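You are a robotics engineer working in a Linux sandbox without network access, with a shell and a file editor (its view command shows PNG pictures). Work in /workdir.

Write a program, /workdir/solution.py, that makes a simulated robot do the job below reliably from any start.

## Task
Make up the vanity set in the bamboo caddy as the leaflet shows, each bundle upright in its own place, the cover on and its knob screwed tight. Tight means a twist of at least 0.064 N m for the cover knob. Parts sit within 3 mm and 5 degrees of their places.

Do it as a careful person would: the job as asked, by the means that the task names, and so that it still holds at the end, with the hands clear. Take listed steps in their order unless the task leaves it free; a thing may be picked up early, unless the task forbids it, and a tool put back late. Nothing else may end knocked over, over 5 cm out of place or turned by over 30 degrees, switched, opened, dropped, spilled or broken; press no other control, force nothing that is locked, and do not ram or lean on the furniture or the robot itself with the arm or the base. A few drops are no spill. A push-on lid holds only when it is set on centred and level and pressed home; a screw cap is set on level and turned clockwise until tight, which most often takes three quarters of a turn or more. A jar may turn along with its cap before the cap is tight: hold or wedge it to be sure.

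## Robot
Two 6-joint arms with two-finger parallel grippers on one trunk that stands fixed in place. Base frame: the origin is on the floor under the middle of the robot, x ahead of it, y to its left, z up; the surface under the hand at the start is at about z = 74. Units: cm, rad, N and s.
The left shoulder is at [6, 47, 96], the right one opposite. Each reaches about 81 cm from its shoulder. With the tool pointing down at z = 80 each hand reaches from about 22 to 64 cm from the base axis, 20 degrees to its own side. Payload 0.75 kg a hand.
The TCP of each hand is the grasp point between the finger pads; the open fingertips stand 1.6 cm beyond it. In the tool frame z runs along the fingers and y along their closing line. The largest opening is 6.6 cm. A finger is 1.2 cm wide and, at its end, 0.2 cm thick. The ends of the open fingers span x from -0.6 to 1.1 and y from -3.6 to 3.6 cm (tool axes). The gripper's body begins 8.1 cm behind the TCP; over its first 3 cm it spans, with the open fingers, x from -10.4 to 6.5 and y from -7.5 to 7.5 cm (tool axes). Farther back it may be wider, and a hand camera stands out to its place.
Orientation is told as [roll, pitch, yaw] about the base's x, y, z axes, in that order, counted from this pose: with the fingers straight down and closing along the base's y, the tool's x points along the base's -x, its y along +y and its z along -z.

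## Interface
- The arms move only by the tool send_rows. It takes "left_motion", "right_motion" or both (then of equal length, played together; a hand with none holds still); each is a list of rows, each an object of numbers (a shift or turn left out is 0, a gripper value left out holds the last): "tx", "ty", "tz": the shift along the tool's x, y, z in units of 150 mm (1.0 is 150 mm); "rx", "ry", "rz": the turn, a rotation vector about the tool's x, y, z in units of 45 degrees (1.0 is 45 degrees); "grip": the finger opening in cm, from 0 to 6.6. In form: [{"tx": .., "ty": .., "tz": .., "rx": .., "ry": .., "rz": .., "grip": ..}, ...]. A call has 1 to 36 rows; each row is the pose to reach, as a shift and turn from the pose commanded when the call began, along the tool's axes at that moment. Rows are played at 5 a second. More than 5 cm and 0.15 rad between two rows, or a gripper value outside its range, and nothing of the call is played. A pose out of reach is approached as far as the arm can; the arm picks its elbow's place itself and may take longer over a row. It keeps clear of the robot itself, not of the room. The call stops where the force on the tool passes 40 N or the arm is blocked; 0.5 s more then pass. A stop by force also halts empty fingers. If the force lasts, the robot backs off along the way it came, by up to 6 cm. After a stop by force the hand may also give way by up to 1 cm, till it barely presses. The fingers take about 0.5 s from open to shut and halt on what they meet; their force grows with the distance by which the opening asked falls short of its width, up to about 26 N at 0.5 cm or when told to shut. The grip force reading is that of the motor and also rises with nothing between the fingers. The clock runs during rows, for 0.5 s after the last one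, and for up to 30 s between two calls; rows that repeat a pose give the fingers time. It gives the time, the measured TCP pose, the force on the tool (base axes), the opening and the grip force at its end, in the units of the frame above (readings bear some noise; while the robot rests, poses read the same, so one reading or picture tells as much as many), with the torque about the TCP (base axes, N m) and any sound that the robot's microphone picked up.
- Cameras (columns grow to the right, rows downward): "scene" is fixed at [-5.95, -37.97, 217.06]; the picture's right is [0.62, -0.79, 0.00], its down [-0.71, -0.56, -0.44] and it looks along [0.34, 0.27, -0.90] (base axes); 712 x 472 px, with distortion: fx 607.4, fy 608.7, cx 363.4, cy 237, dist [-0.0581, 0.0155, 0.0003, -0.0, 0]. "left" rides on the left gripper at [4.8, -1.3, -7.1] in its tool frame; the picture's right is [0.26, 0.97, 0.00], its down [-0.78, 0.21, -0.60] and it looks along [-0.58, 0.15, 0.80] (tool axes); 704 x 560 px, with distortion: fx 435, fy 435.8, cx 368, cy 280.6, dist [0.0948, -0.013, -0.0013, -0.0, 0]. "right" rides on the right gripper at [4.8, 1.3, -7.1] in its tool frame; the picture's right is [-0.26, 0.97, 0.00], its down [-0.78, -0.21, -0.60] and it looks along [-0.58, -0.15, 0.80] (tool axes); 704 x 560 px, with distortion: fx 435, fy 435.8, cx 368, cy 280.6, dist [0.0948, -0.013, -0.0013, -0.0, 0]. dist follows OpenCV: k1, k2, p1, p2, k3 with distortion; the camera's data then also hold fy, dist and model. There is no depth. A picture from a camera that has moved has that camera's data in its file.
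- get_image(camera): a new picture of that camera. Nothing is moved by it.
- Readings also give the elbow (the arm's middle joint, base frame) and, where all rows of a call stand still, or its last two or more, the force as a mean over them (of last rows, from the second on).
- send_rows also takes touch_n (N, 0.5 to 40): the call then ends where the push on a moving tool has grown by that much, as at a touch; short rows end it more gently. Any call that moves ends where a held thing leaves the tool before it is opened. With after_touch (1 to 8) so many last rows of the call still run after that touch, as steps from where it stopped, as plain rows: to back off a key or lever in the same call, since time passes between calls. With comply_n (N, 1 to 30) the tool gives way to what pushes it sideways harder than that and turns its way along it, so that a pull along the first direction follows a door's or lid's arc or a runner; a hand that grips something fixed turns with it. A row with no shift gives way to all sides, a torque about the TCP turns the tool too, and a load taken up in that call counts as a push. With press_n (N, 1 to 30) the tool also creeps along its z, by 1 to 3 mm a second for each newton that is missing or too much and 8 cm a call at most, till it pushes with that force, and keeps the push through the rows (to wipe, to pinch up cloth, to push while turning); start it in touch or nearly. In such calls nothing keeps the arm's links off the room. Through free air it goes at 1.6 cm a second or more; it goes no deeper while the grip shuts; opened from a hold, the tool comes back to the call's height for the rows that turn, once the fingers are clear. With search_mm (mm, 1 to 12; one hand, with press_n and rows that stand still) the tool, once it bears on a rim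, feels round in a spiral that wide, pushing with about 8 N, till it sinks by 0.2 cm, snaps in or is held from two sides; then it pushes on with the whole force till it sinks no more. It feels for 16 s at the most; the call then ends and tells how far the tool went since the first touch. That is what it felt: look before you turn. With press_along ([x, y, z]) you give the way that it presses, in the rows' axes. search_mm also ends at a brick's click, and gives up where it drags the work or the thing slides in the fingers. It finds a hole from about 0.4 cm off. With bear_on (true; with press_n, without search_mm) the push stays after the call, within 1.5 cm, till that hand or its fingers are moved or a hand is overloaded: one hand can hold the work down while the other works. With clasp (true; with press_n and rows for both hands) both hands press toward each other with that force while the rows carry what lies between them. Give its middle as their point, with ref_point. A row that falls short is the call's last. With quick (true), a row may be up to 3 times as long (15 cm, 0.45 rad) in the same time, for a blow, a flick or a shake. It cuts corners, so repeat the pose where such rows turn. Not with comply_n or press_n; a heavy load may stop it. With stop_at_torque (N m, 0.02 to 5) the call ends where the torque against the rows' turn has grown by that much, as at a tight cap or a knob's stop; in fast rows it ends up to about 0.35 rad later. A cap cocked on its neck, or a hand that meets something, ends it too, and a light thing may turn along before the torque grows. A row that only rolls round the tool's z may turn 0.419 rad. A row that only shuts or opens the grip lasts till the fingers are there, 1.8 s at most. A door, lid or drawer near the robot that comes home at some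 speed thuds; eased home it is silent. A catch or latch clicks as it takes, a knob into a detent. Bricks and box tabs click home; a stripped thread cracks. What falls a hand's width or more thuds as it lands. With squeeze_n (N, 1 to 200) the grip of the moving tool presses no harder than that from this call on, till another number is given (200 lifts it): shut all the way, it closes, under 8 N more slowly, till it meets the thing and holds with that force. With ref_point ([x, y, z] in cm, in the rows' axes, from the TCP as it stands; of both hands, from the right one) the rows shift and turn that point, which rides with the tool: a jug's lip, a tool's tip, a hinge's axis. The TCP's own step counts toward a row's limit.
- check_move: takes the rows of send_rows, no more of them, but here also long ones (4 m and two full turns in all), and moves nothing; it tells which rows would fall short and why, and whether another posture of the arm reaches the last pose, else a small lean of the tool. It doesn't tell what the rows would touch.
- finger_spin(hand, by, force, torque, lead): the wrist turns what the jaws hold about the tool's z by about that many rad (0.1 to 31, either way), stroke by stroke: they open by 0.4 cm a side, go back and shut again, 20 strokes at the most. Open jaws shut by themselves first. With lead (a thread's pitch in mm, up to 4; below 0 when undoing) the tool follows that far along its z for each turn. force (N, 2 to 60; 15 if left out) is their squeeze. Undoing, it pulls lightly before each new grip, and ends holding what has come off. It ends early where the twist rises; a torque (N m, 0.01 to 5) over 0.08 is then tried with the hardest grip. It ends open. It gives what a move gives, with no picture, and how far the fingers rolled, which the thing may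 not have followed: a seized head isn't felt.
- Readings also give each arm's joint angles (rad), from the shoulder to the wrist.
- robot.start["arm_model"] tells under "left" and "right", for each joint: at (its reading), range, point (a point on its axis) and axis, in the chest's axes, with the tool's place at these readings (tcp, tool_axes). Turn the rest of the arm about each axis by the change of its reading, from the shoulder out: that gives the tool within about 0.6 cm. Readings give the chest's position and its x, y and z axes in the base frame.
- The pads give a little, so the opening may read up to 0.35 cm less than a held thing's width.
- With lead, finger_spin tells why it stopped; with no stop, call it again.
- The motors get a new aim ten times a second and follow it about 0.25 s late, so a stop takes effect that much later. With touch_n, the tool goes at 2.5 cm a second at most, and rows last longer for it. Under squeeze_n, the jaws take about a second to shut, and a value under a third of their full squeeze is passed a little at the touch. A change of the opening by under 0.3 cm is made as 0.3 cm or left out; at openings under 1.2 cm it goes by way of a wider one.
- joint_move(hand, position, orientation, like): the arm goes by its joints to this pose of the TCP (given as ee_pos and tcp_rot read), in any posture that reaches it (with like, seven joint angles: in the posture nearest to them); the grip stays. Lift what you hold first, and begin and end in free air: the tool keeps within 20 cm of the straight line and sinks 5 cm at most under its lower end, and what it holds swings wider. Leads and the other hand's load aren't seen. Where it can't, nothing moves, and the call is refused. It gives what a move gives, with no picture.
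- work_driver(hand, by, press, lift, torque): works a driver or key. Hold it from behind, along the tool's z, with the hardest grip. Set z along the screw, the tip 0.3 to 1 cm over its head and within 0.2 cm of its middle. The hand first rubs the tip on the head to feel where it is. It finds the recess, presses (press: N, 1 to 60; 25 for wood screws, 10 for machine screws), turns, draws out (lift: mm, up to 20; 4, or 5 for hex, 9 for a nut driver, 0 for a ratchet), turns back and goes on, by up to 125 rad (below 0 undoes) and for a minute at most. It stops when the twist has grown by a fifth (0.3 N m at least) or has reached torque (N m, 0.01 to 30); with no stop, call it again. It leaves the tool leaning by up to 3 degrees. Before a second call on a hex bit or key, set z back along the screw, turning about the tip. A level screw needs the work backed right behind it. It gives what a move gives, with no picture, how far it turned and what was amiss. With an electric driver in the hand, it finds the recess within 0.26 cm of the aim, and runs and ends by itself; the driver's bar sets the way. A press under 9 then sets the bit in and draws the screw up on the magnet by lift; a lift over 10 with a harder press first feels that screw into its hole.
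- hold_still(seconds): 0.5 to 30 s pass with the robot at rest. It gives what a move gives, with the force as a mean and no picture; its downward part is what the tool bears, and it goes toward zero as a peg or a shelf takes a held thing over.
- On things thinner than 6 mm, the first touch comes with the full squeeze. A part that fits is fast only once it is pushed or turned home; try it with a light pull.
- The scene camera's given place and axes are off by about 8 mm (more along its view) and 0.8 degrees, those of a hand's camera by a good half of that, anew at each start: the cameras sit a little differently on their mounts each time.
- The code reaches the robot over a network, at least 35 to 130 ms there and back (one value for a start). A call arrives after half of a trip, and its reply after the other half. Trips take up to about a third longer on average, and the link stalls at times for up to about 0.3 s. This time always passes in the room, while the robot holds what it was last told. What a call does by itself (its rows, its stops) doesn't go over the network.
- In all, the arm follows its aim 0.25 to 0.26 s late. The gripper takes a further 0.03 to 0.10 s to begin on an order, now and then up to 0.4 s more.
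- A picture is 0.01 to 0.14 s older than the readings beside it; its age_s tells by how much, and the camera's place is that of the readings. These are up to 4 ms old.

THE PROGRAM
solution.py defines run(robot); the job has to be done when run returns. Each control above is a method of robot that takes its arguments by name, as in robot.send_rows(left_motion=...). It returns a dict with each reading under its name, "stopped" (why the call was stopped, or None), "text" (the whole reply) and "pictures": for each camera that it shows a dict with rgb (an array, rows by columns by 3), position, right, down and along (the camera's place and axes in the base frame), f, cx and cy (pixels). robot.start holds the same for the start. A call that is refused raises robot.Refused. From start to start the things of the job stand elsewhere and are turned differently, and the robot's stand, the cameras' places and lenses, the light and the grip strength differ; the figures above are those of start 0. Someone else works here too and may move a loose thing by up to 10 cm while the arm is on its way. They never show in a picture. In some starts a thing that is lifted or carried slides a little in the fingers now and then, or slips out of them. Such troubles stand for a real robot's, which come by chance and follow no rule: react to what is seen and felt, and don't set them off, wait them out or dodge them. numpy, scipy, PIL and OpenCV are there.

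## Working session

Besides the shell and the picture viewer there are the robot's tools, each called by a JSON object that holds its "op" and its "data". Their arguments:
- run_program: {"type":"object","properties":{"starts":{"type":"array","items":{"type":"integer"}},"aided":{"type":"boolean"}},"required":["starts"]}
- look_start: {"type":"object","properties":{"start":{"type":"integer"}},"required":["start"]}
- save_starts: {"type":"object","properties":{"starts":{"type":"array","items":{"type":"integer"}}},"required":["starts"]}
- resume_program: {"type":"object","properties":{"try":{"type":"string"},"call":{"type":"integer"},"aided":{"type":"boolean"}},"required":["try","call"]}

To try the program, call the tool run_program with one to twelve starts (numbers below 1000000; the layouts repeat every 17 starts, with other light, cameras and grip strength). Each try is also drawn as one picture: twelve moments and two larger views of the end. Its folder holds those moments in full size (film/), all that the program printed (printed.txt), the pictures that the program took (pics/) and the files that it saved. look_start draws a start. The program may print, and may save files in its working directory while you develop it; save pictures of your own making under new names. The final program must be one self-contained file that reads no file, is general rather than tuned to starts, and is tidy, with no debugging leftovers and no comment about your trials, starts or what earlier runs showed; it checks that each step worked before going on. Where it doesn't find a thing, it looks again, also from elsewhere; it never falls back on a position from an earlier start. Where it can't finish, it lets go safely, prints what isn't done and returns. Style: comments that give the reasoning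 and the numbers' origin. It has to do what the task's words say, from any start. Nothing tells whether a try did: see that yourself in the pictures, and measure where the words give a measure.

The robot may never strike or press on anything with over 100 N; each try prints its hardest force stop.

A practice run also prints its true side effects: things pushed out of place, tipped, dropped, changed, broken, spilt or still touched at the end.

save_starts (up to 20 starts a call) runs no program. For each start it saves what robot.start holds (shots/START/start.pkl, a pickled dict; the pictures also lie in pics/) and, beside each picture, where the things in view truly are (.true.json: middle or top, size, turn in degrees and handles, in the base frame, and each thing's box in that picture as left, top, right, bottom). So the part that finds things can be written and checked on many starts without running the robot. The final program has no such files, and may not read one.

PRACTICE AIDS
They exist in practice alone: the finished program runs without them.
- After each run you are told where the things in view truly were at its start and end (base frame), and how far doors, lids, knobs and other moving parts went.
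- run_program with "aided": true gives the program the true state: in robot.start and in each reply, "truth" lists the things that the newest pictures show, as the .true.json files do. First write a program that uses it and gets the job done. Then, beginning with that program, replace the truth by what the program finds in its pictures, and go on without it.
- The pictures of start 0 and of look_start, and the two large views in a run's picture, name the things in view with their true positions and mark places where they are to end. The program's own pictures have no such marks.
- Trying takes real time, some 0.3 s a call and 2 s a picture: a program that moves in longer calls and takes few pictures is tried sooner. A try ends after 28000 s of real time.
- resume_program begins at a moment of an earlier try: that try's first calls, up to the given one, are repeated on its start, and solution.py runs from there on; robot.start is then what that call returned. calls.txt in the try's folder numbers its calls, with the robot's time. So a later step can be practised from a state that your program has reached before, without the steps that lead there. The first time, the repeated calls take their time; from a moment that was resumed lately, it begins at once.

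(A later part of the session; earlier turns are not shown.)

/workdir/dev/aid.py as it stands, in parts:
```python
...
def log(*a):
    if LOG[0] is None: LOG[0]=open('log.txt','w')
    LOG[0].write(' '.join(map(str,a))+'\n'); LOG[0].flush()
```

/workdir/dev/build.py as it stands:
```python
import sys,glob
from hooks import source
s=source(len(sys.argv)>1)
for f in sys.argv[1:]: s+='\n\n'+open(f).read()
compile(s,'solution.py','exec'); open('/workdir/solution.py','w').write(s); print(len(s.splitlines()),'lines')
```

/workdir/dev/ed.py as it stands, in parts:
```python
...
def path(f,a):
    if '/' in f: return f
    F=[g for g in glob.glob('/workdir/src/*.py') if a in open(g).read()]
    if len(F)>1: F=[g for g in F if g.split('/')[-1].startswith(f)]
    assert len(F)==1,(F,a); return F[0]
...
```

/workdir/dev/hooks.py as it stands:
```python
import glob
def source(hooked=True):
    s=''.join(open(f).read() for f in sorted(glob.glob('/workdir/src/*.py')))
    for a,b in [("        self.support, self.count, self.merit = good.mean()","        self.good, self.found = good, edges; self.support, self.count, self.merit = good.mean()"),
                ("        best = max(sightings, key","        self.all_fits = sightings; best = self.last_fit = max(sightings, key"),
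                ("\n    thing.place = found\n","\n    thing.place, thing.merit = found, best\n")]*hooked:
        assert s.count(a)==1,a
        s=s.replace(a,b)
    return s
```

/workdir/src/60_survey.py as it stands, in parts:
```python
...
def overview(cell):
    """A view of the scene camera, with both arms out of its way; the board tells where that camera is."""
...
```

View /workdir/runs/062_start170100/film.png

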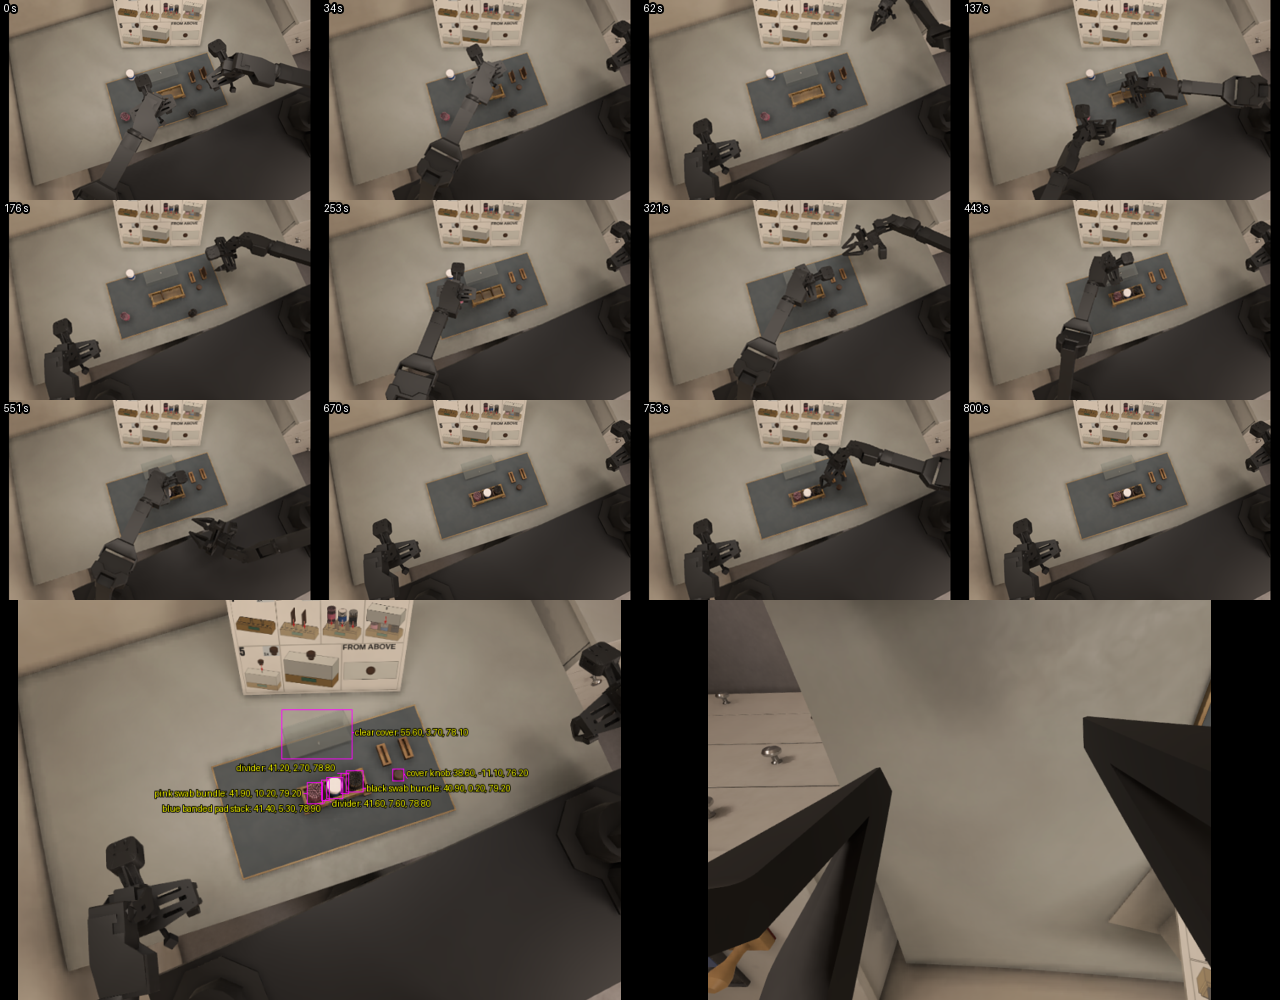

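```bash
cd /workdir; ls runs/062_start170100/pics | grep png | awk -F_ '$1>262' | tr '\n' ' '; echo; python3 - <<'E'
import glob,cv2,numpy as np,os
F=[f for f in sorted(glob.glob('runs/062_start170100/pics/*.png')) if 272<int(os.path.basename(f)[:3])<312]
T=[]
for f in F[:12]:
    im=cv2.resize(cv2.imread(f),(400,318),interpolation=cv2.INTER_AREA); cv2.putText(im,os.path.basename(f),(4,16),0,.55,(0,255,255),1); T.append(im)
while len(T)<12: T.append(T[0]*0)
cv2.imwrite('/tmp/c100.png',np.vstack([np.hstack(T[i:i+4]) for i in (0,4,8)]))
E
cat dev/aid.py; cat dev/fake.py; cat dev/cov.py
```

```text
265_left.png 266_right.png 269_left.png 270_right.png 273_right.png 276_left.png 278_left.png 280_left.png 289_left.png 292_scene.png 294_left.png 296_left.png 298_left.png 300_left.png 302_left.png 306_right.png 309_left.png 311_left.png 322_right.png 323_left.png 327_right.png 328_left.png 330_right.png 331_left.png 336_right.png 337_left.png 340_right.png 341_left.png 345_left.png 348_right.png 351_scene.png 353_left.png 355_left.png 357_left.png 359_left.png 361_left.png 365_right.png 367_scene.png 369_left.png 371_left.png 373_left.png 375_left.png 377_left.png 381_right.png 383_scene.png 385_left.png 387_left.png 389_left.png 391_left.png 393_left.png 397_right.png 399_scene.png 401_left.png 403_left.png 405_left.png 407_left.png 409_left.png 414_right.png 416_scene.png 418_left.png 420_left.png 422_left.png 424_left.png 426_left.png 429_right.png 
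import pickle, time
np.set_printoptions(linewidth=200,suppress=True,precision=2)
NAMES={'pink bundle':'pink','pad stack':'blue','black bundle':'black','cover':'clear','knob':'knob'}
def overlay(view,fits,name,s=1):
    pic=view.picture; im=(255*(pic.rgb/255.)**.8).astype(np.uint8)
    for f in fits:
        if f is None or not f.count: continue
        for p,g in zip((f.found.pixels+.5)*pic.focal/f.picture.focal-.5,f.good):
            x,y=np.round(p).astype(int); im[y:y+2,x:x+2]=(0,255,0) if g else (255,0,0)
    cv2.imwrite(name+'.jpg',im[...,::-1])
def keep(c,view,tag):
    c.shots.append(dict(tag=tag,side=view.arm and view.arm.side,rgb=view.picture.rgb.astype(np.uint8),lens=(view.picture.focal,view.picture.centre,view.picture.dist),camera=view.camera,spread=view.spread,
       tools=[h[1] for h in view.hands],gaps=[a.gap for a in c.arms],leaflet=c.leaflet,held={t.name:t.holder and t.held for t in c.things},qs=[a.q for a in c.arms],mount=view.arm and view.arm.model.mount,things={t.name:t.now() for t in c.things}))
class Spy:
    """Wraps the robot: counts calls, keeps the last truth."""
    def __init__(s,robot,n=0): s.r=robot; s.T={}; s.n=n; s.start=robot.start; s.Refused=robot.Refused; s.truth=robot.start.get('truth'); s.last=robot.start
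    def __getattr__(s,k):
        f=getattr(s.r,k)
        def g(**kw):
            t0=time.time(); o=f(**kw); s.T[k]=s.T.get(k,0)+time.time()-t0; s.n+=1; s.last=o if 'time' in o else s.last
            if k=="get_image": s.truth=o.get("truth")
            else:
                for w in ('sound','heard','thud','click','crack'):
                    if w in o.get('text',''): log('   SOUND',[l for l in o['text'].splitlines() if w in l]); break
            return o
        return g
def save(c,name):
    d=dict(n=c.robot.n,capped=bool(c.knob.bearer),tight=c.tight,base=c.base,tbase=getattr(c,'tbase',c.base),leaflet=c.leaflet,scene=c.scene_camera,arms=[dict(model=dict(a.model.__dict__),fr=dict(a.friction.__dict__),command=a.command) for a in c.arms],
        things=[dict(place=t.place,last=t.last,grasp=t.grasp and tuple(t.grasp),held=t.held,holder=t.holder and c.arms.index(t.holder)) for t in c.things])
    pickle.dump(d,open(name+'.ck','wb'))
def load(robot,path):
    d=pickle.load(open('/workdir/runs/'+path+'.ck','rb')); robot.n=d['n']; c=Cell(robot); c.base=d['base']; c.tbase=d.get('tbase',c.base); c.leaflet=d['leaflet']; c.scene_camera=d.get('scene'); c.surveyed=True; c.shots=[]
    for a,e in zip(c.arms,d['arms']):
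        a.model=Calibration(np.eye(4),np.eye(4)); a.model.__dict__.update(e['model']); a.friction.__dict__.update(e['fr'] if e['fr']['state'].ndim==1 else {}); a.command=e['command']
    for t,e in zip(c.things,d['things']):
        t.place,t.last,t.held,t.grasp=e['place'],e.get('last'),e['held'],e.get('grasp') and Grasp(*e['grasp']); t.holder=None if e['holder'] is None else c.arms[e['holder']]
        if t.holder: t.holder.load=t
    if d.get('capped'): c.tight=d['tight']; c.knob.bearer=c.cover; c.cover.cap=knob_shape(c.knob.held[2,3]); c.cover.grasps=[g for g in c.cover.grasps if not by_stud(g)]
    return c
def show(P):
    return f"{P[:3,3]} tilt({np.degrees(P[0,2]*np.sign(P[2,2])):.1f},{np.degrees(P[1,2]*np.sign(P[2,2])):.1f}) yaw {(np.degrees(np.arctan2(P[1,1],P[0,1])))%180-90:.1f}"
def true_of(c,t):
    T=[u for u in (c.robot.truth or []) if NAMES.get(t.name,'divider') in u['name']]
    if not T: return 'no truth'
    u=min(T,key=lambda u:length(carry(c.tbase,u['centre'])-t.now()[:3,3]))
    return f"true {carry(c.tbase,u['centre'])-(0,0,.5*(t is c.cover))} tilt {u['tilt']} yaw {u['yaw']+np.degrees(np.arctan2(c.tbase[1,0],c.tbase[0,0])):.0f}"
LOG=[None]
def log(*a):
    if LOG[0] is None: LOG[0]=open('log.txt','w')
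    LOG[0].write(' '.join(map(str,a))+'\n'); LOG[0].flush()
"""Kinematic dry run with true vision: python3 dev/fake.py MODE seeds...   MODE: 0 plain, m moved, s slip"""
import os,sys,time,types,traceback; sys.path.insert(0,'/workdir/dev')
import cmp
from cmp import *
G=cmp.G
def fallen(t): R=rests_of(t); return R[2:]
class Fake:
    class Refused(Exception): pass
    def __init__(s,c,mode,rng):
        s.c=c; s.rng=rng; s.start=c.robot.start; s.T={t:t.place for t in c.things}; s.held={}; s.gap={a:6.6 for a in c.arms}; s.q={a:a.q for a in c.arms}
        s.n=0; s.time=0; s.turn=0; s.notes=[]; s.mode=mode; s.victim=c.things[rng.integers(2*(mode=='m'),7)]; s.count=rng.integers(3,45); s.hits={}
        if mode=='c': s.mode='s'; s.victim=c.cover; s.count=rng.integers(3,25)
    def scatter(s,t,xy,r,rests):
        c=s.c; B=Blocks(FIXED_BLOCKS+[(s.T[u],u.half,u.is_round) for u in c.things if u is not t]+[(c.leaflet@pose((0,0,-3)),LEAFLET_HALF+(.5,1,3.3),False)])
        for i in range(2000):
            row=np.r_[xy+unit(s.rng.normal(size=2))*s.rng.uniform(r/2,r+i*.02),s.rng.uniform(0,6.3)]; P=level_poses(row,level_at(row))@rests[s.rng.integers(len(rests))]; K=carry(P,t.skin())
            if np.ptp(level_at(K))==0 and level_at(row)<=0 and B.distance(K+(0,0,.3)*(K[:,2:]<-.6)).min()>.15: s.T[t]=P; s.notes.append(f'{t.name[:5]}->{P[:3,3].round(1)} z{P[2,2]:.0f}'); return
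    def send_rows(s,stop_at_torque=None,touch_n=None,squeeze_n=None,**kw):
        c=s.c; (k,rows),=kw.items(); a=c.arms[k[0]=='r']; P0=chain(a.command)[-1]; s.n+=1; s.time+=.6; stopped=None; prev=np.zeros(6)
        assert 1<=len(rows)<=36
        for r in rows:
            tw=np.array([r[k] for k in('tx','ty','tz','rx','ry','rz')])*np.repeat([15,np.pi/4],3); d=twist_between(nudge(P0,prev),nudge(P0,tw)); prev=tw
            assert length(d[:3])<5 and length(d[3:])<.15
            old=a.model.tool(s.q[a]); q=angles_for(nudge(P0,tw)); assert np.abs(q-s.q[a]).max()<.6,(q,s.q[a]); s.q[a]=q; tool=a.model.tool(q); s.time+=.2
            if 'grip' in r:
                if r['grip']>0: 
                    s.gap[a]=r['grip']
                    if s.held.pop(a,[0])[0] is c.knob and s.turn<1e-6 and on_stud(c.knob,s.T[c.knob]): s.T[c.knob]=raised(c.knob.goal,.6)
                elif a not in s.held:
                    s.gap[a]=0.0
                    for t in c.things[::-1]:
                        p=carry(inverse(s.T[t])@tool,TIP)
                        if t is c.cover and length(p-STUD.middle)<.7: s.gap[a]=.5
                        elif (np.abs(p)<t.half+(.7,0,0)).all(): s.gap[a]=round(2*t.half[1]-.05,2)
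                        else: continue
                        s.held[a]=t,inverse(tool)@s.T[t]; break
            t=None
            if a in s.held:
                t,H=s.held[a]
                if t is c.knob and not t.holder:
                    s.turn-=turn_of(tool[:3,:3]@old[:3,:3].T)[2]/2/np.pi; s.T[t]=raised(t.goal,max(0,.6-.1*s.turn))
                    if s.mode=='j' and s.turn>(2,5.7)[s.count%2]: s.mode=''; b=c.bundles[s.count%3]; s.T[b]=shifted(b.goal,np.array([.2,.3,0])); s.notes.append('jolt%.1f'%s.turn)
                    if s.turn>6 and stop_at_torque: stopped='torque'; break
                else:
                    if t is c.cover and s.turn>1: s.T[c.knob]=tool@H@inverse(s.T[t])@s.T[c.knob]
                    s.T[t]=tool@H
                if s.mode=='s' and t is s.victim:
                    s.count-=1
                    if s.count==-6: s.held.pop(a); s.gap[a]=0.0; s.scatter(t,s.T[t][:2,3],3,fallen(t) if t is c.cover else rests_of(t))
            if s.mode=='m' and length(tool[:3,3]-s.T[s.victim][:3,3])<16 and s.victim is [t for t in c.things if not in_place(c,t)][0]:
                s.mode=''; P=s.T[s.victim]; s.scatter(s.victim,P[:2,3],10,[min(rests_of(s.victim),key=lambda R:abs(R[2,2]-P[2,2]))])
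            C,R=arm_balls(a,q,s.gap[a]); pts=[(C,R,.3),(carry(tool,finger_points(round(s.gap[a],1))),0,-.05)]+([(carry(s.T[t],t.skin()),0,-.45)] if t and not in_caddy(s.T[t]) and min(length(s.T[t][:2,3]-h) for h in np.array(HOLDERS))>.5 else [])
            B=Blocks(FIXED_BLOCKS+[MAT_BLOCK,(c.leaflet,LEAFLET_HALF,False)]+[(s.T[u],u.half-.1,u.is_round) for u in c.things if u is not t and (u.bearer or u) is not t])
            for i,(p,rad,lim) in enumerate(pts):
                d=B.distance(p,rad).min()
                if d<lim: key=('bulk','finger','load')[i]+'@'+s.phase; s.hits[key]=round(min(float(d),s.hits.get(key,9)),1)
        q=s.q[a]*[a.sign,1,1,a.sign,1,a.sign]
        return {a.side+'_joint angles':np.insert(q,2,0),a.side+'_finger_gap':s.gap[a],'stopped':stopped,'text':''}
def nearest(c,t):
    F=c.robot; P=t.now() if t.now() is not None else t.last; T=F.T[t]
    if P is None: return T
    if t.is_round:
        if T[:3,2]@P[:3,2]<0 and t.kind!='knob': T=T@hinge(Y,np.pi)
        return pose(T[:3,3],swing(P[:3,2],T[:3,2])@P[:3,:3]) if T[:3,2]@P[:3,2]>-.9 else T
    return min(T@relabels_of(t),key=lambda Q:length(twist_between(P,Q)[3:]))
def fit(c,t,views,spread,*a):
    T=nearest(c,t); d=twist_between(t.now(),T)
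    if length(d[:3])>1 or length(d[3:])>.3: return False
    if t.holder: t.held=inverse(t.holder.tool)@T
    else: t.place=T
    return types.SimpleNamespace(agreed=True,share=1)
def loc(c,t,*a): t.place=c.robot.T[t]; return True
take0=G['take']
def take(c,t,m):
    if t is c.cover: c.robot.notes.append(m.arm.side[0]+'%.0f,%.0f,%.1f/%.0f'%(*carry(m.grasp.tool,m.grasp.pad).round(2)+0,np.degrees(np.arccos(-(m.start@m.grasp.tool)[2,2]))))
    take0(c,t,m)
G['take']=take
route0=Cell.route
def route(c,a,q):
    p=route0(c,a,q)
    if p is not None and a.load and by_stud(a.load.grasp): c.robot.notes.append("glide%.1f"%((a.model.tool(p)@a.load.held)[:,2,3].max()-2.9))
    if p is None and not a.load and os.environ.get('DBG'):
        print('q',a.q,q,show(a.tool),show(a.model.tool(q)),'cover',c.cover.place); B=c.blocks(None)
        for path in arches(a.q,q):
            r=np.array([*c.room(a,path,B)]); print('  ',r[:,0],r[:,-1],r.min(1),r.argmin(1),len(path))
        sys.exit()
    if p is None and a.load and os.environ.get('DBG'):
        print('q',a.q,q,show(a.load.now()),show(a.model.tool(q)@a.load.held)); B=c.blocks(a.load)
        for path in arches(a.q,q):
            r=np.array([*c.room(a,path,B),B.distance(carry(a.model.tool(path)@a.load.held,a.load.skin())).min(-1)]); print('  ',r[:,0],r[:,-1],r.min(1),r.argmin(1),len(path))
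        sys.exit()
    return p
Cell.route=route
G['Fit']=lambda *a:types.SimpleNamespace(sight=lambda:[np.eye(4)]); Cell.look=lambda c,a:types.SimpleNamespace(arm=a,q=a.q,picture=None,camera=None,hands=[]); Cell.fit=fit; G['locate']=loc; G['survey']=None; Arm.STIFFNESS=Arm.STIFFNESS*1e6
def over(c):
    for a in c.arms: c.park(a)
    return types.SimpleNamespace(arm=None)
G['overview']=over; Friction.lag=lambda s,q,d:0*q; Friction.learn=lambda *a:None
for n in ('take','put','recover','seek','screw_knob'):
    def wrap(f,n):
        def g(c,*a,**k): c.robot.phase=n+':'+(a[0].name[:5] if a else ''); return f(c,*a,**k)
        return g
    G[n]=wrap(G[n],n)
for seed in map(int,sys.argv[2:]):
    G['Cell']=Cell; c=found(seed%17); t0=time.time()
    for a in c.arms: a.command=a.q.copy()
    F=c.robot=Fake(c,sys.argv[1],np.random.default_rng(seed))
    for a in c.arms: a.robot=F
    G['Cell']=lambda r:c; said=[]; G['print']=lambda *a:said.append(str(a[0]))
    try: run(F)
    except Exception: said.append(''.join(traceback.format_exc().splitlines(True)[-7:]))
    import itertools
    print(seed,*F.notes,'|','; '.join(k.replace('The vanity set is made up.','OK')+(f' x{n}' if (n:=len(list(g)))>1 else '') for k,g in itertools.groupby(said))[:900],F.hits or '',f'[{F.time:.0f}s {time.time()-t0:.0f}s]',flush=True)
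"""cov.py part of seeds : cover search on the stored surveys"""
import sys,time,re,os; sys.path.insert(0,'/workdir/dev')
from cmp import *
k,K,N=map(int,sys.argv[1:4])
runs=sorted(os.path.basename(d) for d in glob.glob('/workdir/runs/05[014]*'))
for run in runs[k::K]:
    L=open(f'/workdir/runs/{run}/log.txt').read(); n=int(re.search(r'== locate cover #(\d+)',L)[1])
    st=int(run.split('start')[1])%17; T=[u for u in json.load(open(f'/workdir/shots/{st}/pics/000_scene.true.json'))['things'] if 'clear' in u['name']][0]
    P=true_base(st)@hinge(Z,np.radians(T['yaw']),np.array(T['centre'])-(0,0,.5))
    c,V=sought(run,n); out=[]
    for s in range(N*(4 if '170054' in run else 1)):
        c.rng=np.random.default_rng(s); c.cover.place=c.cover.last=None
        r=locate(c,c.cover,V); Q=c.cover.place
        e=r and (length(Q[:3,3]-P[:3,3]),np.degrees(np.arccos(min(1,Q[2,2]))))
        out.append('LOST' if not r else '.' if e[0]<.45 and abs(e[1]-T['tilt'])<4 else '(%.1f %.0f m%.2f)'%(*e,c.cover.merit))
    print(run,*out,flush=True)
```

View /tmp/c100.png

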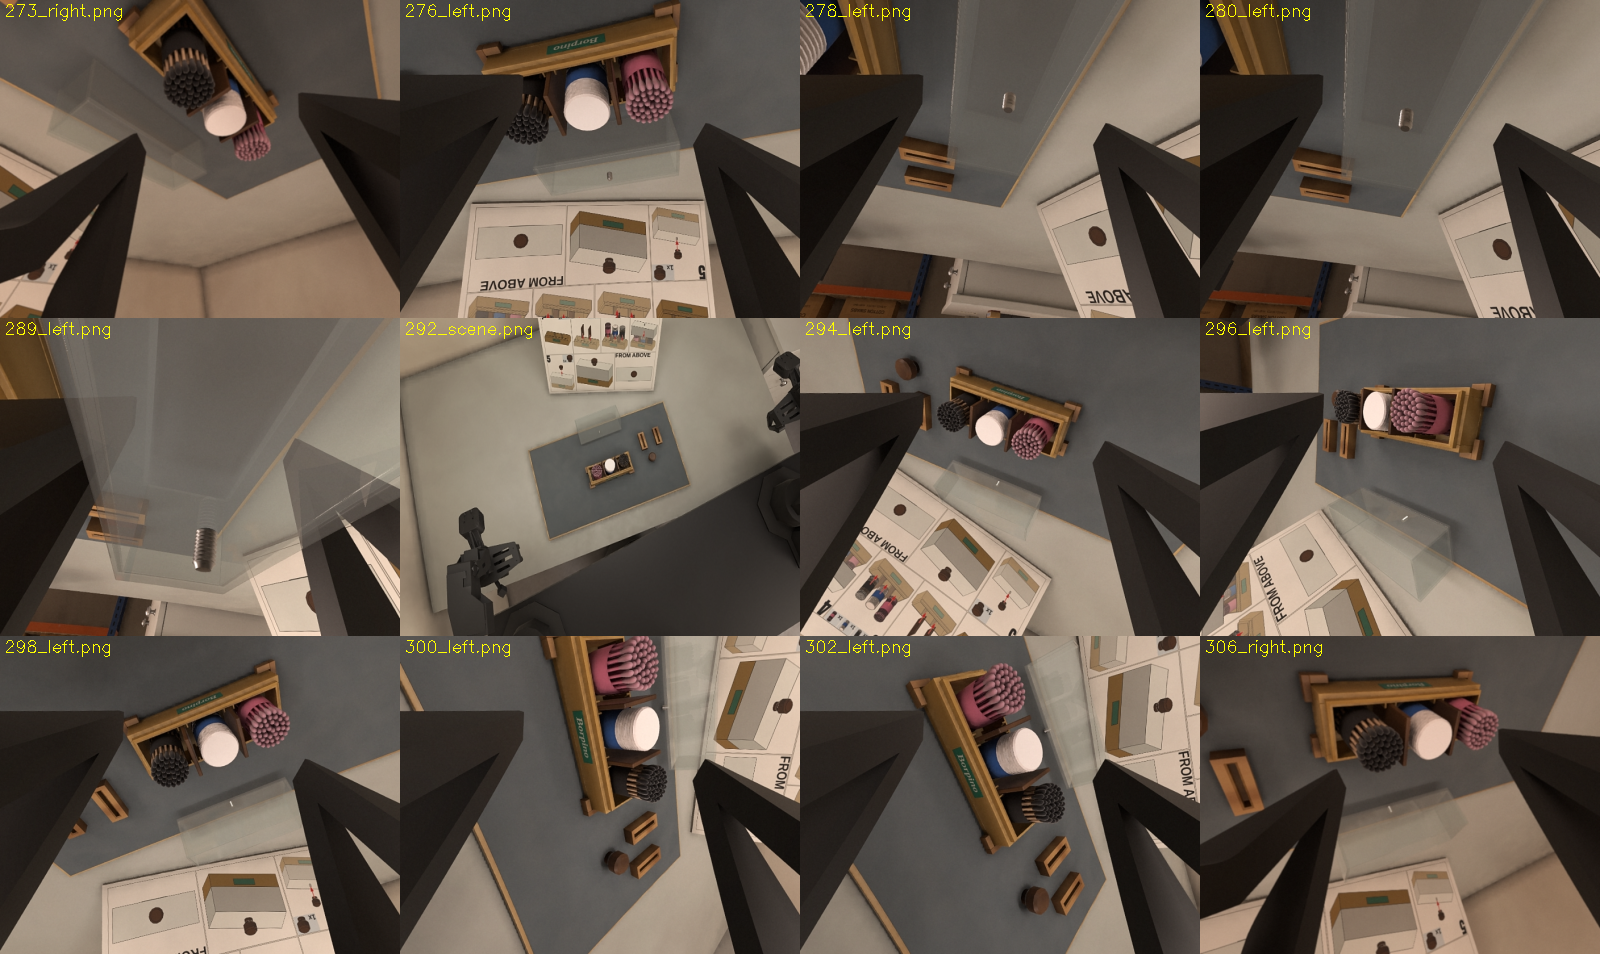

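```bash
cd /workdir; export OMP_NUM_THREADS=1 OPENBLAS_NUM_THREADS=1; sed "1s/CAD=(45.7,-6.6,-94)/CAD=(41.4,5.2,-95)/;1s/MAXREC=12/MAXREC=1/;1s/SCREW=True/SCREW=False/" dev/trace.py > /tmp/trace.py; python3 dev/build.py dev/aid.py /tmp/trace.py; cat dev/cmp.py; cat src/50_room.py; sed -n 170,243p src/55_cell.py
```

```text
2646 lines
import sys,pickle,glob,json; import numpy as np
from hooks import source
G={}; exec(compile(source()+open('/workdir/dev/aid.py').read(),'src','exec'),G); globals().update(G)
class View:
    def __init__(s,*a): s.picture,s.camera,s.spread,s.hands=a
def pic_of(s):
    f,c,d=s['lens']; return Picture(dict(rgb=s['rgb'],f=f[0],fy=f[1],cx=c[0],cy=c[1],dist=d,right=[1,0,0],down=[0,1,0],along=[0,0,1],position=[0,0,0]))
def shots(run): return pickle.load(open(glob.glob(f'/workdir/runs/{run}*/shots.pkl')[0],'rb'))
def render(pic,cam,things):
    u,v=np.meshgrid(np.arange(pic.size[0]),np.arange(pic.size[1])); r=pic.rays(np.stack([u,v],-1).reshape(-1,2))@cam[:3,:3].T
    d,m,n,l,o=trace(things,cam[:3,3],r); return shade(m,n,l).reshape(*u.shape,3).astype(np.uint8)
def wire(im,pic,cam,shape,place,col=(255,0,0),k=1,o=(0,0),solids=None):
    for s in (solids or shape.solids):
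        for a,b,*_ in s.edges:
            P=carry(inverse(cam)@place,np.linspace(s.points[a],s.points[b],16)); P=P[P[:,2]>1]
            if len(P)>1: cv2.polylines(im,[np.round(((pic.project(P)-o+.5)*k-.5)*16).astype(np.int32)],False,col,1,cv2.LINE_AA,4)
def sheet(ims,cols,out='/tmp/s.png',scale=1):
    ims=[cv2.resize(np.clip(i,0,255).astype(np.uint8),None,fx=scale,fy=scale,interpolation=cv2.INTER_AREA) for i in ims]
    h=max(i.shape[0] for i in ims); w=max(i.shape[1] for i in ims); W=np.zeros((h*((len(ims)+cols-1)//cols),w*cols,3),np.uint8)
    for k,i in enumerate(ims): W[k//cols*h:k//cols*h+i.shape[0],k%cols*w:k%cols*w+i.shape[1]]=i if i.ndim==3 else i[...,None]
    cv2.imwrite(out,W[...,::-1])
def stretch(im,lo=2,hi=98):
    im=cv2.GaussianBlur(im.astype(np.float32),(0,0),.8); a,b=np.percentile(im,[lo,hi]); return np.clip((im-a)/(b-a)*255,0,255).astype(np.uint8)
class NoRobot:
    start=pickle.load(open('/workdir/shots/3/start.pkl','rb'))
def cell_of(s):
    c=Cell(NoRobot)
    for t,p in zip(c.things,s['things'].values()): t.place=p
    v=View(pic_of(s),s['camera'],s['spread'],[(hand_shape(g),t) for g,t in zip(s['gaps'],s['tools'])]); v.arm=None
    return c,v
def marks(v,fits):
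    im=v.picture.rgb.copy()
    for f in fits:
        if f.count:
            for p,g in zip((f.found.pixels+.5)*v.picture.focal/f.picture.focal-.5,f.good): x,y=np.round(p).astype(int); im[y:y+2,x:x+2]=(0,255,0) if g else (255,0,0)
    return im
def true_base(st):
    T=json.load(open(f'/workdir/shots/{st}/pics/000_scene.true.json'))['things']; cad=[t for t in T if 'caddy' in t['name']][0]
    return inverse(hinge(Z,np.radians(cad['yaw']),[*cad['centre'][:2],74.9]))
def surveyed(st):
    d=sorted(glob.glob(f'/workdir/runs/01[678]_start{st}/shots.pkl'))[-1]; S=pickle.load(open(d,'rb'))
    class R: start=pickle.load(open(f'/workdir/shots/{st}/start.pkl','rb'))
    c=load(R,d.split('runs/')[1].replace('shots.pkl','surveyed')); V=[]
    for s in S:
        v=View(pic_of(s),s['camera'],s['spread'],[(hand_shape(g),t) for g,t in zip(s['gaps'],s['tools'])]); v.arm=s['side'] and c.arms[s['side']=='right']; v.gaps=s['gaps']; V.append(v)
    T=json.load(open(f'/workdir/shots/{st}/pics/000_scene.true.json'))['things']; cad=[t for t in T if 'caddy' in t['name']][0]
    B=inverse(hinge(Z,np.radians(cad['yaw']),[*cad['centre'][:2],74.9])); truth={}; c.base=B
    for t in c.things[2:]:
        u=[u for u in T if NAMES[t.name] in u['name']][0]
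        truth[t.name]=B@hinge(Z,np.radians(u['yaw']),np.array(u['centre'])-(0,0,.5*(t is c.cover)))@(hinge(X,np.radians(u['tilt'])) if t is c.cover else hinge(Y,np.radians(u['tilt'])))
    return c,V,truth
def found(st):
    class R: start=pickle.load(open(f'/workdir/shots/{st}/start.pkl','rb'))
    d=sorted(glob.glob(f'/workdir/runs/01[678]_start{st}/shots.pkl'))[-1]
    c=load(R,d.split('runs/')[1].replace('shots.pkl','surveyed'))
    for t,p in zip(c.things,pickle.load(open(f'/workdir/shots/{st}/found.pkl','rb'))['places']): t.place=p
    for a in c.arms: a.q=a.park
    c.base=true_base(st)
    return c
def replay(run,nm):
    import types
    S=pickle.load(open(glob.glob(f'/workdir/runs/{run}/{nm}.pk')[0],'rb')); c,_=cell_of(S[0]); c.leaflet=S[0]['leaflet']; V=[]
    for s in S:
        v=View(pic_of(s),s['camera'],s['spread'],[(hand_shape(g),t) for g,t in zip(s['gaps'],s['tools'])]); v.arm=c.arms[s['side']=='right']; V.append(v)
    t=[t for t in c.things if t.name[:5]==s['name'][:5]][0]
    if s['held'][s['name']] is not None:
        tool=t.place@inverse(s['H']); t.held=s['H']; t.holder=v.arm; v.arm.model=types.SimpleNamespace(mount=s['mount'],tool=lambda q:tool)
    return c,t,V,s['prior']
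def logged(run):
    import re
    for l in open(f'/workdir/runs/{run}/log.txt'):
        if re.match(r'v\d',l):
            m=re.search(r'true \[(.*)\] tilt (\d+)',l); yield l[:4],l.split()[2],m and np.array(m[1].split(),float),m and int(m[2])
def sought(run,n):
    S=pickle.load(open(f'/workdir/runs/{run}/seek{n}.pk','rb')); c,_=cell_of(S[0]); c.leaflet=S[0]['leaflet']; V=[]
    for s in S:
        v=View(pic_of(s),s['camera'],s['spread'],[(hand_shape(g),t) for g,t in zip(s['gaps'],s['tools'])]); v.arm=s['side'] and c.arms[s['side']=='right']; V.append(v)
    return c,V


# ---------------------------------------------------------------------------
# Keeping clear: the arm as balls, all else as boxes and cylinders.
# ---------------------------------------------------------------------------

class Blocks:
    """Obstacles, each a (pose, half sizes, round) triple."""

    def __init__(self, blocks):
        self.blocks = [(inverse(place).astype(np.float32), np.array(half, np.float32), is_round,
                        place[2, 3] + np.abs(place[2, :3]) @ half) for place, half, is_round in blocks]

    def distance(self, points, radii=0.0):
        """The gap (cm) from each ball to the nearest block or the table; 4 at most."""
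        points = np.asarray(points, np.float32)
        radii = np.broadcast_to(radii, points.shape[:-1])
        low = points[..., 2] - radii
        gap = np.minimum(low - TABLE_TOP, 4.0)
        for back, half, is_round, top in self.blocks:
            near = low < top + 4
            out = np.abs(carry(back, points[near]))
            if is_round:
                out[:, 0], out[:, 1] = length(out[:, :2]), -9
            out -= half
            gap[near] = np.minimum(gap[near], length(np.maximum(out, 0)) + np.minimum(out.max(1), 0) - radii[near])
        return gap


def block(xs, ys, zs):
    low, high = np.array([xs, ys, zs], float).T
    return pose((low + high) / 2), np.abs(high - low) / 2, False


MAT_BLOCK = block((-28, 28), (-14, 16), (-2, 0))
ANYWHERE = block((-50, 50), (-25, 30), (-2, 7.5))  # where a part may stand that is not found
BACK_OF_TABLE = block((-50, 50), (26, 60), (-2, 26))  # likewise for the leaflet
TRUNK_BLOCK = block((-40, 17.5), (-65, 65), (0, 83.8))  # in the base frame, as check_move outlines it
BODY = Blocks([TRUNK_BLOCK] + [(pose((6, 47 * a, 92)), np.array([8, 8, 10]), True) for a in SIDES])  # with shoulders
FIXED_BLOCKS = ([block((-8.1, 8.1), (a * 2.2, a * 2.9), (0, CADDY_RIM)) for a in SIDES]
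                + [block((a * 7.4, a * 8.1), (-2.9, 2.9), (0, CADDY_RIM)) for a in SIDES]
                + [block((a * 6.7, a * 8.8), (-3.6, 3.6), (0, 0.95)) for a in SIDES]
                + [block((-8, 8), (-2.8, 2.8), (0, CADDY_FLOOR))]
                + [block((x - 1.1, x + 1.1), (y - 2.8, y + 2.8), (0, HOLDER_RIM)) for x, y in HOLDERS])


@lru_cache(maxsize=None)
def finger_points(gap):
    """Points on the fingers, closer together than a divider is thick plus twice the margin."""
    points = []
    for side in SIDES:
        tip, back = finger_corners(side, gap, 7.2).reshape(2, 4, 3)
        points += [ring for share in np.linspace(0, 1, 11) ** 1.3 for corners in [tip + share * (back - tip)]
                   for ring in (corners, (corners + corners[[1, 3, 0, 2]]) / 2)]
    return np.vstack(points)


def hand_balls(gap, sign):
    """Rows of (x, y, z, radius) in the tool's frame: carriages, rail, bracket, camera, motor."""
    return np.array([(x, a * (gap / 2 + 2.6), -6.6, 1.7) for a in SIDES for x in (-1.3, 0.4)]
                    + [(x, y, -10.3, 2.4) for y in (-4.8, -1.6, 1.6, 4.8) for x in (-1.3, 1.0)]
                    + [(-5, 0, -11.2, 2.6), (-8, 0, -10.6, 2.8), (5.0, 1.3 * sign, -8.0, 1.8),
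                       (0, 0, -14.5, 3.6), (0, 0, -19.5, 3.8)])


def arm_balls(arm, q, gap):
    """Centres and radii of the balls of an arm, without its fingers, at one or many postures."""
    frames = arm.model.frames(q)
    hand = hand_balls(gap, arm.sign)
    forearm = [(0, 0, z) for z in np.linspace(0, 25, 6)]
    upper = [(0, 0, z) for z in np.linspace(0, 30, 6)]
    centres = [carry(frames[..., 5, :, :], hand[:, :3]), carry(frames[..., 2, :, :], forearm),
               carry(frames[..., 1, :, :], upper)]
    return np.concatenate(centres, -2), np.r_[hand[:, 3], [4.0] * 6, [5.0] * 6]


def arches(start, end):
    """Joint paths between two postures, from low to high."""
    for height in (0, 0.05, 0.1, 0.16, 0.24, 0.35, 0.5):
        for arch in height * np.array([(0, -1, 0, 0, 0, 0), (0, -1.6, 1.1, 0, 0.5, 0)])[:1 + (height > 0)]:
            corners = [start, start + arch, end + arch, end]
            yield np.vstack([np.linspace(a, b, int(np.abs(b - a) @ [40, 40, 30, 15, 15, 8]) + 2)
                             for a, b in zip(corners, corners[1:])])


def glides(arm, start, end):
    """Joint paths between two tool poses that stay low: straight, or around an end of the caddy."""
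    for x, spin in [(0, 0), *product((20.5 * arm.sign, -20.5 * arm.sign), (0, 0.5, -0.5))]:
        tools = between(start, end, (0, 1 / 3, 2 / 3, 1, 1))
        if x:
            tools[1:3] = hinge(Z, spin, [(x, y, 0) for y in tools[::4, 1, 3]]) @ pose(axes=tools[1:3, :3, :3])
            tools[1:4, 2, 3] = end[2, 3] + 1.2  # over the knob
        path = np.vstack([arm.straight(b, a) for a, b in zip(tools, tools[1:])])
        if within_range(path, 0.05).all() and np.abs(np.diff(path, axis=0)).max() < 0.5:
            yield path
            return None
        if thing.holder:
            thing.held = nudge(thing.held, best.twist)
        else:
            thing.place = nudge(thing.place, best.twist)
        return best

    # -- keeping clear ------------------------------------------------------

    def blocks(self, *but, mat=True):
        blocks = FIXED_BLOCKS + [(self.base @ TRUNK_BLOCK[0], *TRUNK_BLOCK[1:])] + [MAT_BLOCK] * mat
        blocks += [t.block() for t in self.besides(*but) if not t.holder]
        if any(t.now() is None for t in self.things):
            blocks.append(ANYWHERE)
        if self.leaflet is None:
            blocks.append(BACK_OF_TABLE)
        else:
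            blocks.append((self.leaflet @ pose((0, 0, -3)), LEAFLET_HALF + (0.5, 1, 3.3), False))
        return Blocks(blocks)

    def room(self, arm, path, blocks, gap=None, alone=False):
        """For each posture, the least gap (cm) of the fingers, and that of the arm's bulk."""
        gap = arm.gap if gap is None else gap
        centres, radii = arm_balls(arm, path, gap)
        fingers = blocks.distance(carry(arm.model.tool(path), finger_points(round(gap, 1)))).min(-1)
        # The robot guards its body by its own readings, so it has to be clear by those as well.
        hand = np.vstack([hand_balls(gap, arm.sign), [(0, side * (gap / 2 + 0.5), 0, 1.3) for side in SIDES]])
        told = carry(arm.shoulder @ chain(path)[..., -1, :, :], hand[:, :3])
        bulk = np.minimum(blocks.distance(centres, radii).min(-1), BODY.distance(told, hand[:, 3]).min(-1))
        if alone:
            return fingers, bulk
        other = self.other(arm)
        others, other_radii = arm_balls(other, other.q, OPEN)
        apart = (length(centres[..., None, :] - others) - radii[:, None] - other_radii).min((-1, -2))
        # The fingers stand 6 cm out from the balls, on either hand.
        return fingers, np.minimum(bulk, apart - 9)

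    def first_clear(self, arm, paths, margin, load, held, **options):
        """The first of some joint paths that keeps a margin (cm), or None. Its ends are as clear as they are."""
        blocks = self.blocks(load)
        for path in paths:
            room, tools = np.minimum(*self.room(arm, path, blocks, **options)), arm.model.tool(path)
            if load:
                room = np.minimum(room, blocks.distance(carry(tools @ held, load.skin())).min(-1))
            wanted = np.minimum(*[room[i] - 0.3 + 0.3 * length((tools - tools[i])[:, :3, 3]) for i in (0, -1)])
            if (room > np.minimum(wanted, margin)).all():
                return path
        return None

    def route(self, arm, end):
        """A clear joint path to a posture, or None. The arm trails and, unless it is slow, cuts corners by 2 cm."""
        load, path = (arm.load, arm.load and arm.load.held), None
        if arm.load and by_stud(arm.load.grasp):
            path = self.first_clear(arm, glides(arm, arm.tool, arm.model.tool(end)), 0.6, *load)
        elif arm.load:  # it may slide down on the way
            path = self.first_clear(arm, arches(arm.q, end), 3.5, *load)
        return self.first_clear(arm, arches(arm.q, end), 2.2, *load) if path is None else path

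    def travel(self, arm, q, grip=None):
        if arm is self.lookout:
            self.lookout = None
        path, step = self.route(arm, q), 3.6 if not arm.load else 1.8 if by_stud(arm.load.grasp) else 2.8
        if path is None:  # a narrower way will do at half the speed
            ways = [*glides(arm, arm.tool, arm.model.tool(q)), *arches(arm.q, q)]
            path, step = self.first_clear(arm, ways, 1.2, arm.load, arm.load and arm.load.held), 1.5
        if path is None:
            raise Trouble(f"no clear way for the {arm.side} arm")
        arm.follow(path, step, grip)

    def park(self, arm):
        if not arm.parked:
            self.travel(arm, arm.park)
        if arm.adrift:
            arm.anchor()
```

{"op": "resume_program", "data": {"try": "062_start170100", "call": 388, "aided": true}}

```text
start 170100: the program crashed; ended at 877 s after 41 calls; force stops 0; side effects: none; picture: runs/063_start170100/film.png
truly, at the start (base frame, cm): divider middle [44.9, -10.2, 78.5], turned -95.0 degrees; divider middle [44.4, -16.1, 78.5], turned -95.0 degrees; pink swab bundle middle [39.2, 27.9, 78.6], turned 125.0 degrees; blue banded pad stack middle [57.5, 18.0, 78.3], turned 56.0 degrees; black swab bundle middle [28.0, -2.2, 78.6], turned 149.0 degrees; clear cover middle [51.8, 4.2, 78.3], turned -95.0 degrees; cover knob middle [38.6, -11.1, 76.2], turned 171.0 degrees; bamboo caddy middle [41.4, 5.2, 76.9], turned -95.0 degrees; vanity set kitting board middle [42.4, 5.1, 75.2], turned -95.0 degrees
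truly, at the end (base frame, cm): divider middle [41.6, 7.6, 78.8], turned -95.0 degrees; divider middle [41.2, 2.7, 78.8], turned -95.0 degrees; pink swab bundle middle [41.9, 10.2, 79.2], turned -16.0 degrees; blue banded pad stack middle [41.4, 5.3, 78.9], turned -10.0 degrees; black swab bundle middle [40.9, 0.2, 79.2], turned -172.0 degrees; clear cover middle [55.6, 3.7, 78.1], turned -95.0 degrees; cover knob middle [38.6, -11.1, 76.2], turned 171.0 degrees
Traceback (most recent call last):
  File "solution.py", line 2643, in run
    try: run0(spy)
         ~~~~^^^^^
  File "solution.py", line 2505, in run
    advance(cell)
    ~~~~~~~^^^^^^
  File "solution.py", line 2595, in g
    log('==',name,t.name if t else '',f'#{c.robot.n} t{c.robot.last["time"]:.0f}'); r=f(c,*a,**kw)
                                                                                      ~^^^^^^^^^^^
  File "solution.py", line 2462, in advance
    survey(cell)
    ~~~~~~^^^^^^
  File "solution.py", line 1730, in survey
    locate(cell, thing, views)
    ~~~~~~^^^^^^^^^^^^^^^^^^^^
  File "solution.py", line 2596, in g
    if after: log('  ->',after(c,t,r,*a))
                         ~~~~~^^^^^^^^^^
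  File "solution.py", line 2605, in loc
    return f'{t.merit:.2f} '+(show(t.place) if r else 'LOST')
              ^^^^^^^
AttributeError: 'Thing' object has no attribute 'merit'
```

```bash
cd /workdir; export OMP_NUM_THREADS=1 OPENBLAS_NUM_THREADS=1; grep -v '^     #' runs/063_start170100/log.txt | cut -c1-200; sed -i "s/f'{t.merit:.2f} '/f'{getattr(t,\"merit\",0):.2f} '/" dev/trace.py
cat > /tmp/hook.py <<'E'
sv0=survey
def survey(c):
    sv0(c)
    for t in c.dividers+c.bundles: t.place=t.goal.copy()
    overview(c); log('TRUTH',[u for u in c.robot.truth if 'clear' in u['name'] or 'leaflet' in u['name']], c.leaflet)
E
sed "1s/CAD=(45.7,-6.6,-94)/CAD=(41.4,5.2,-95)/;1s/MAXREC=12/MAXREC=1/;1s/SCREW=True/SCREW=False/" dev/trace.py > /tmp/trace.py; python3 dev/build.py dev/aid.py /tmp/hook.py /tmp/trace.py
```

```text
== advance  #2 t802
== locate left divider #37 t877
  -> 0.32 [2.53 0.   3.9 ] tilt(0.0,0.0) yaw 0.3
== locate right divider #37 t877
2653 lines
```

{"op": "resume_program", "data": {"try": "062_start170100", "call": 388, "aided": true}}

```text
start 170100: the program ran to its end; ended at 954 s after 61 calls; force stops 0; side effects: none; picture: runs/064_start170100/film.png
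truly, at the start (base frame, cm): divider middle [44.9, -10.2, 78.5], turned -95.0 degrees; divider middle [44.4, -16.1, 78.5], turned -95.0 degrees; pink swab bundle middle [39.2, 27.9, 78.6], turned 125.0 degrees; blue banded pad stack middle [57.5, 18.0, 78.3], turned 56.0 degrees; black swab bundle middle [28.0, -2.2, 78.6], turned 149.0 degrees; clear cover middle [51.8, 4.2, 78.3], turned -95.0 degrees; cover knob middle [38.6, -11.1, 76.2], turned 171.0 degrees; bamboo caddy middle [41.4, 5.2, 76.9], turned -95.0 degrees; vanity set kitting board middle [42.4, 5.1, 75.2], turned -95.0 degrees
truly, at the end (base frame, cm): divider middle [41.6, 7.6, 78.8], turned -95.0 degrees; divider middle [41.2, 2.7, 78.8], turned -95.0 degrees; pink swab bundle middle [41.9, 10.2, 79.2], turned -16.0 degrees; blue banded pad stack middle [41.4, 5.3, 78.9], turned -10.0 degrees; black swab bundle middle [40.9, 0.2, 79.2], turned -172.0 degrees; clear cover middle [55.6, 3.7, 78.1], turned -95.0 degrees; cover knob middle [38.6, -11.1, 76.2], turned 171.0 degrees; bamboo caddy middle [41.4, 5.2, 76.9], turned -95.0 degrees; vanity set kitting board middle [42.4, 5.1, 75.2], turned -95.0 degrees; vanity set leaflet middle [76.3, -6.2, 87.3], turned -112.0 degrees
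no arm can move the cover as needed
no arm can move the cover as needed
ABORT
['pin -0,1/-16', 'blu -1,-0/-10', 'bla 0,-1/-172']
calls 57 robot 954s real 249s cpu 53 {'joint_move': 2, 'send_rows': 139, 'get_image': 53}
```

```bash
cd /workdir; grep -v '^     #' runs/064_start170100/log.txt | cut -c1-600; ls runs/064_start170100 | grep -v '^v'
```

```text
== advance  #2 t802
== locate left divider #36 t872
  -> 0.30 [ 2.54 -0.01  3.9 ] tilt(0.0,0.0) yaw 1.1
== locate right divider #36 t872
  -> 0.00 LOST
== locate pink bundle #36 t872
  -> 0.29 [-5.02  0.08  4.35] tilt(0.0,0.0) yaw 0.0
== locate pad stack #36 t872
  -> 0.58 [-0.12  0.02  4.05] tilt(0.0,0.0) yaw 0.0
== locate black bundle #36 t872
  -> 0.32 [5.01 0.04 4.35] tilt(0.0,0.0) yaw 0.0
== locate knob #36 t872
  -> 0.56 [16.51 -1.22  1.3 ] tilt(-0.0,0.0) yaw 17.0
== locate cover #36 t872
  -> 0.55 [ 0.16 14.49  3.67] tilt(0.3,21.6) yaw 1.1
TRUTH [{'name': 'clear cover', 'centre': [55.6, 3.7, 78.1], 'size': [16.2, 5.8, 6.8], 'yaw': -95.0, 'tilt': 159, 'foot_top_z': [73.9, 82.4]}] [[ 0.96  0.14 -0.24  7.5 ]
 [-0.28  0.48 -0.83 33.72]
 [-0.    0.87  0.5  12.8 ]
 [ 0.    0.    0.    1.  ]]
== advance  #37 t872
== inspect  #37 t872
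v001 #42 pink  ok0 B0.8 T169/0.67 B0.8 T64/0.75 d0.12/0 [-5.04  0.11  4.37] tilt(-0.2,-0.2) yaw -0.2 | true [-5.02  0.06  4.3 ] tilt 0 yaw 79
v002 #42 pad s ok0 B0.8 T89/0.91 B0.8 T109/0.90 d0.16/0 [-0.13  0.05  3.97] tilt(-0.4,-0.2) yaw -0.1 | true [-0.1  -0.01  4.  ] tilt 0 yaw 85
v003 #42 black ok0 B0.8 T113/0.53 B0.8 T139/0.68 d0.04/0 [5.04 0.   4.34] tilt(0.0,-0.1) yaw 0.1 | true [ 5.02 -0.06  4.3 ] tilt 0 yaw -77
== advance  #42 t914
== plan cover #42 t914
  -> NONE
== plan cover #42 t914
  -> NONE
!! no arm can move the cover as needed
== recover  #42 t914
== advance  #42 t914
== seek cover #42 t914
== locate cover #52 t936
  -> 0.54 [ 0.13 14.47  3.75] tilt(-0.2,20.7) yaw 0.6
== advance  #52 t936
== inspect  #52 t936
v004 #57 pink  ok0 B0.8 T135/0.67 B0.8 T133/0.65 d0.03/0 [-5.03  0.1   4.39] tilt(-0.4,-0.2) yaw -0.1 | true [-5.02  0.06  4.3 ] tilt 0 yaw 79
v005 #57 pad s ok0 B0.8 T128/0.94 B0.8 T85/0.92 d0.04/1 [-0.13  0.06  3.93] tilt(0.1,-0.3) yaw -1.1 | true [-0.1  -0.01  4.  ] tilt 0 yaw 85
v006 #57 black ok0 B0.8 T111/0.74 B0.8 T150/0.49 d0.04/0 [5.02 0.03 4.31] tilt(-0.1,-0.1) yaw -0.0 | true [ 5.02 -0.06  4.3 ] tilt 0 yaw -77
== advance  #57 t954
== plan cover #57 t954
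  -> NONE
== plan cover #57 t954
  -> NONE
!! no arm can move the cover as needed
!! ABORT
!! ['pin -0,1/-16', 'blu -1,-0/-10', 'bla 0,-1/-172']
!! calls 57 robot 954s real 249s cpu 53 {'joint_move': 2, 'send_rows': 139, 'get_image': 53}
at37.ck
at42.ck
at52.ck
at57.ck
calls.txt
film
film.png
log.txt
pics
printed.txt
seek36.pk
seek52.pk
solution.py
```

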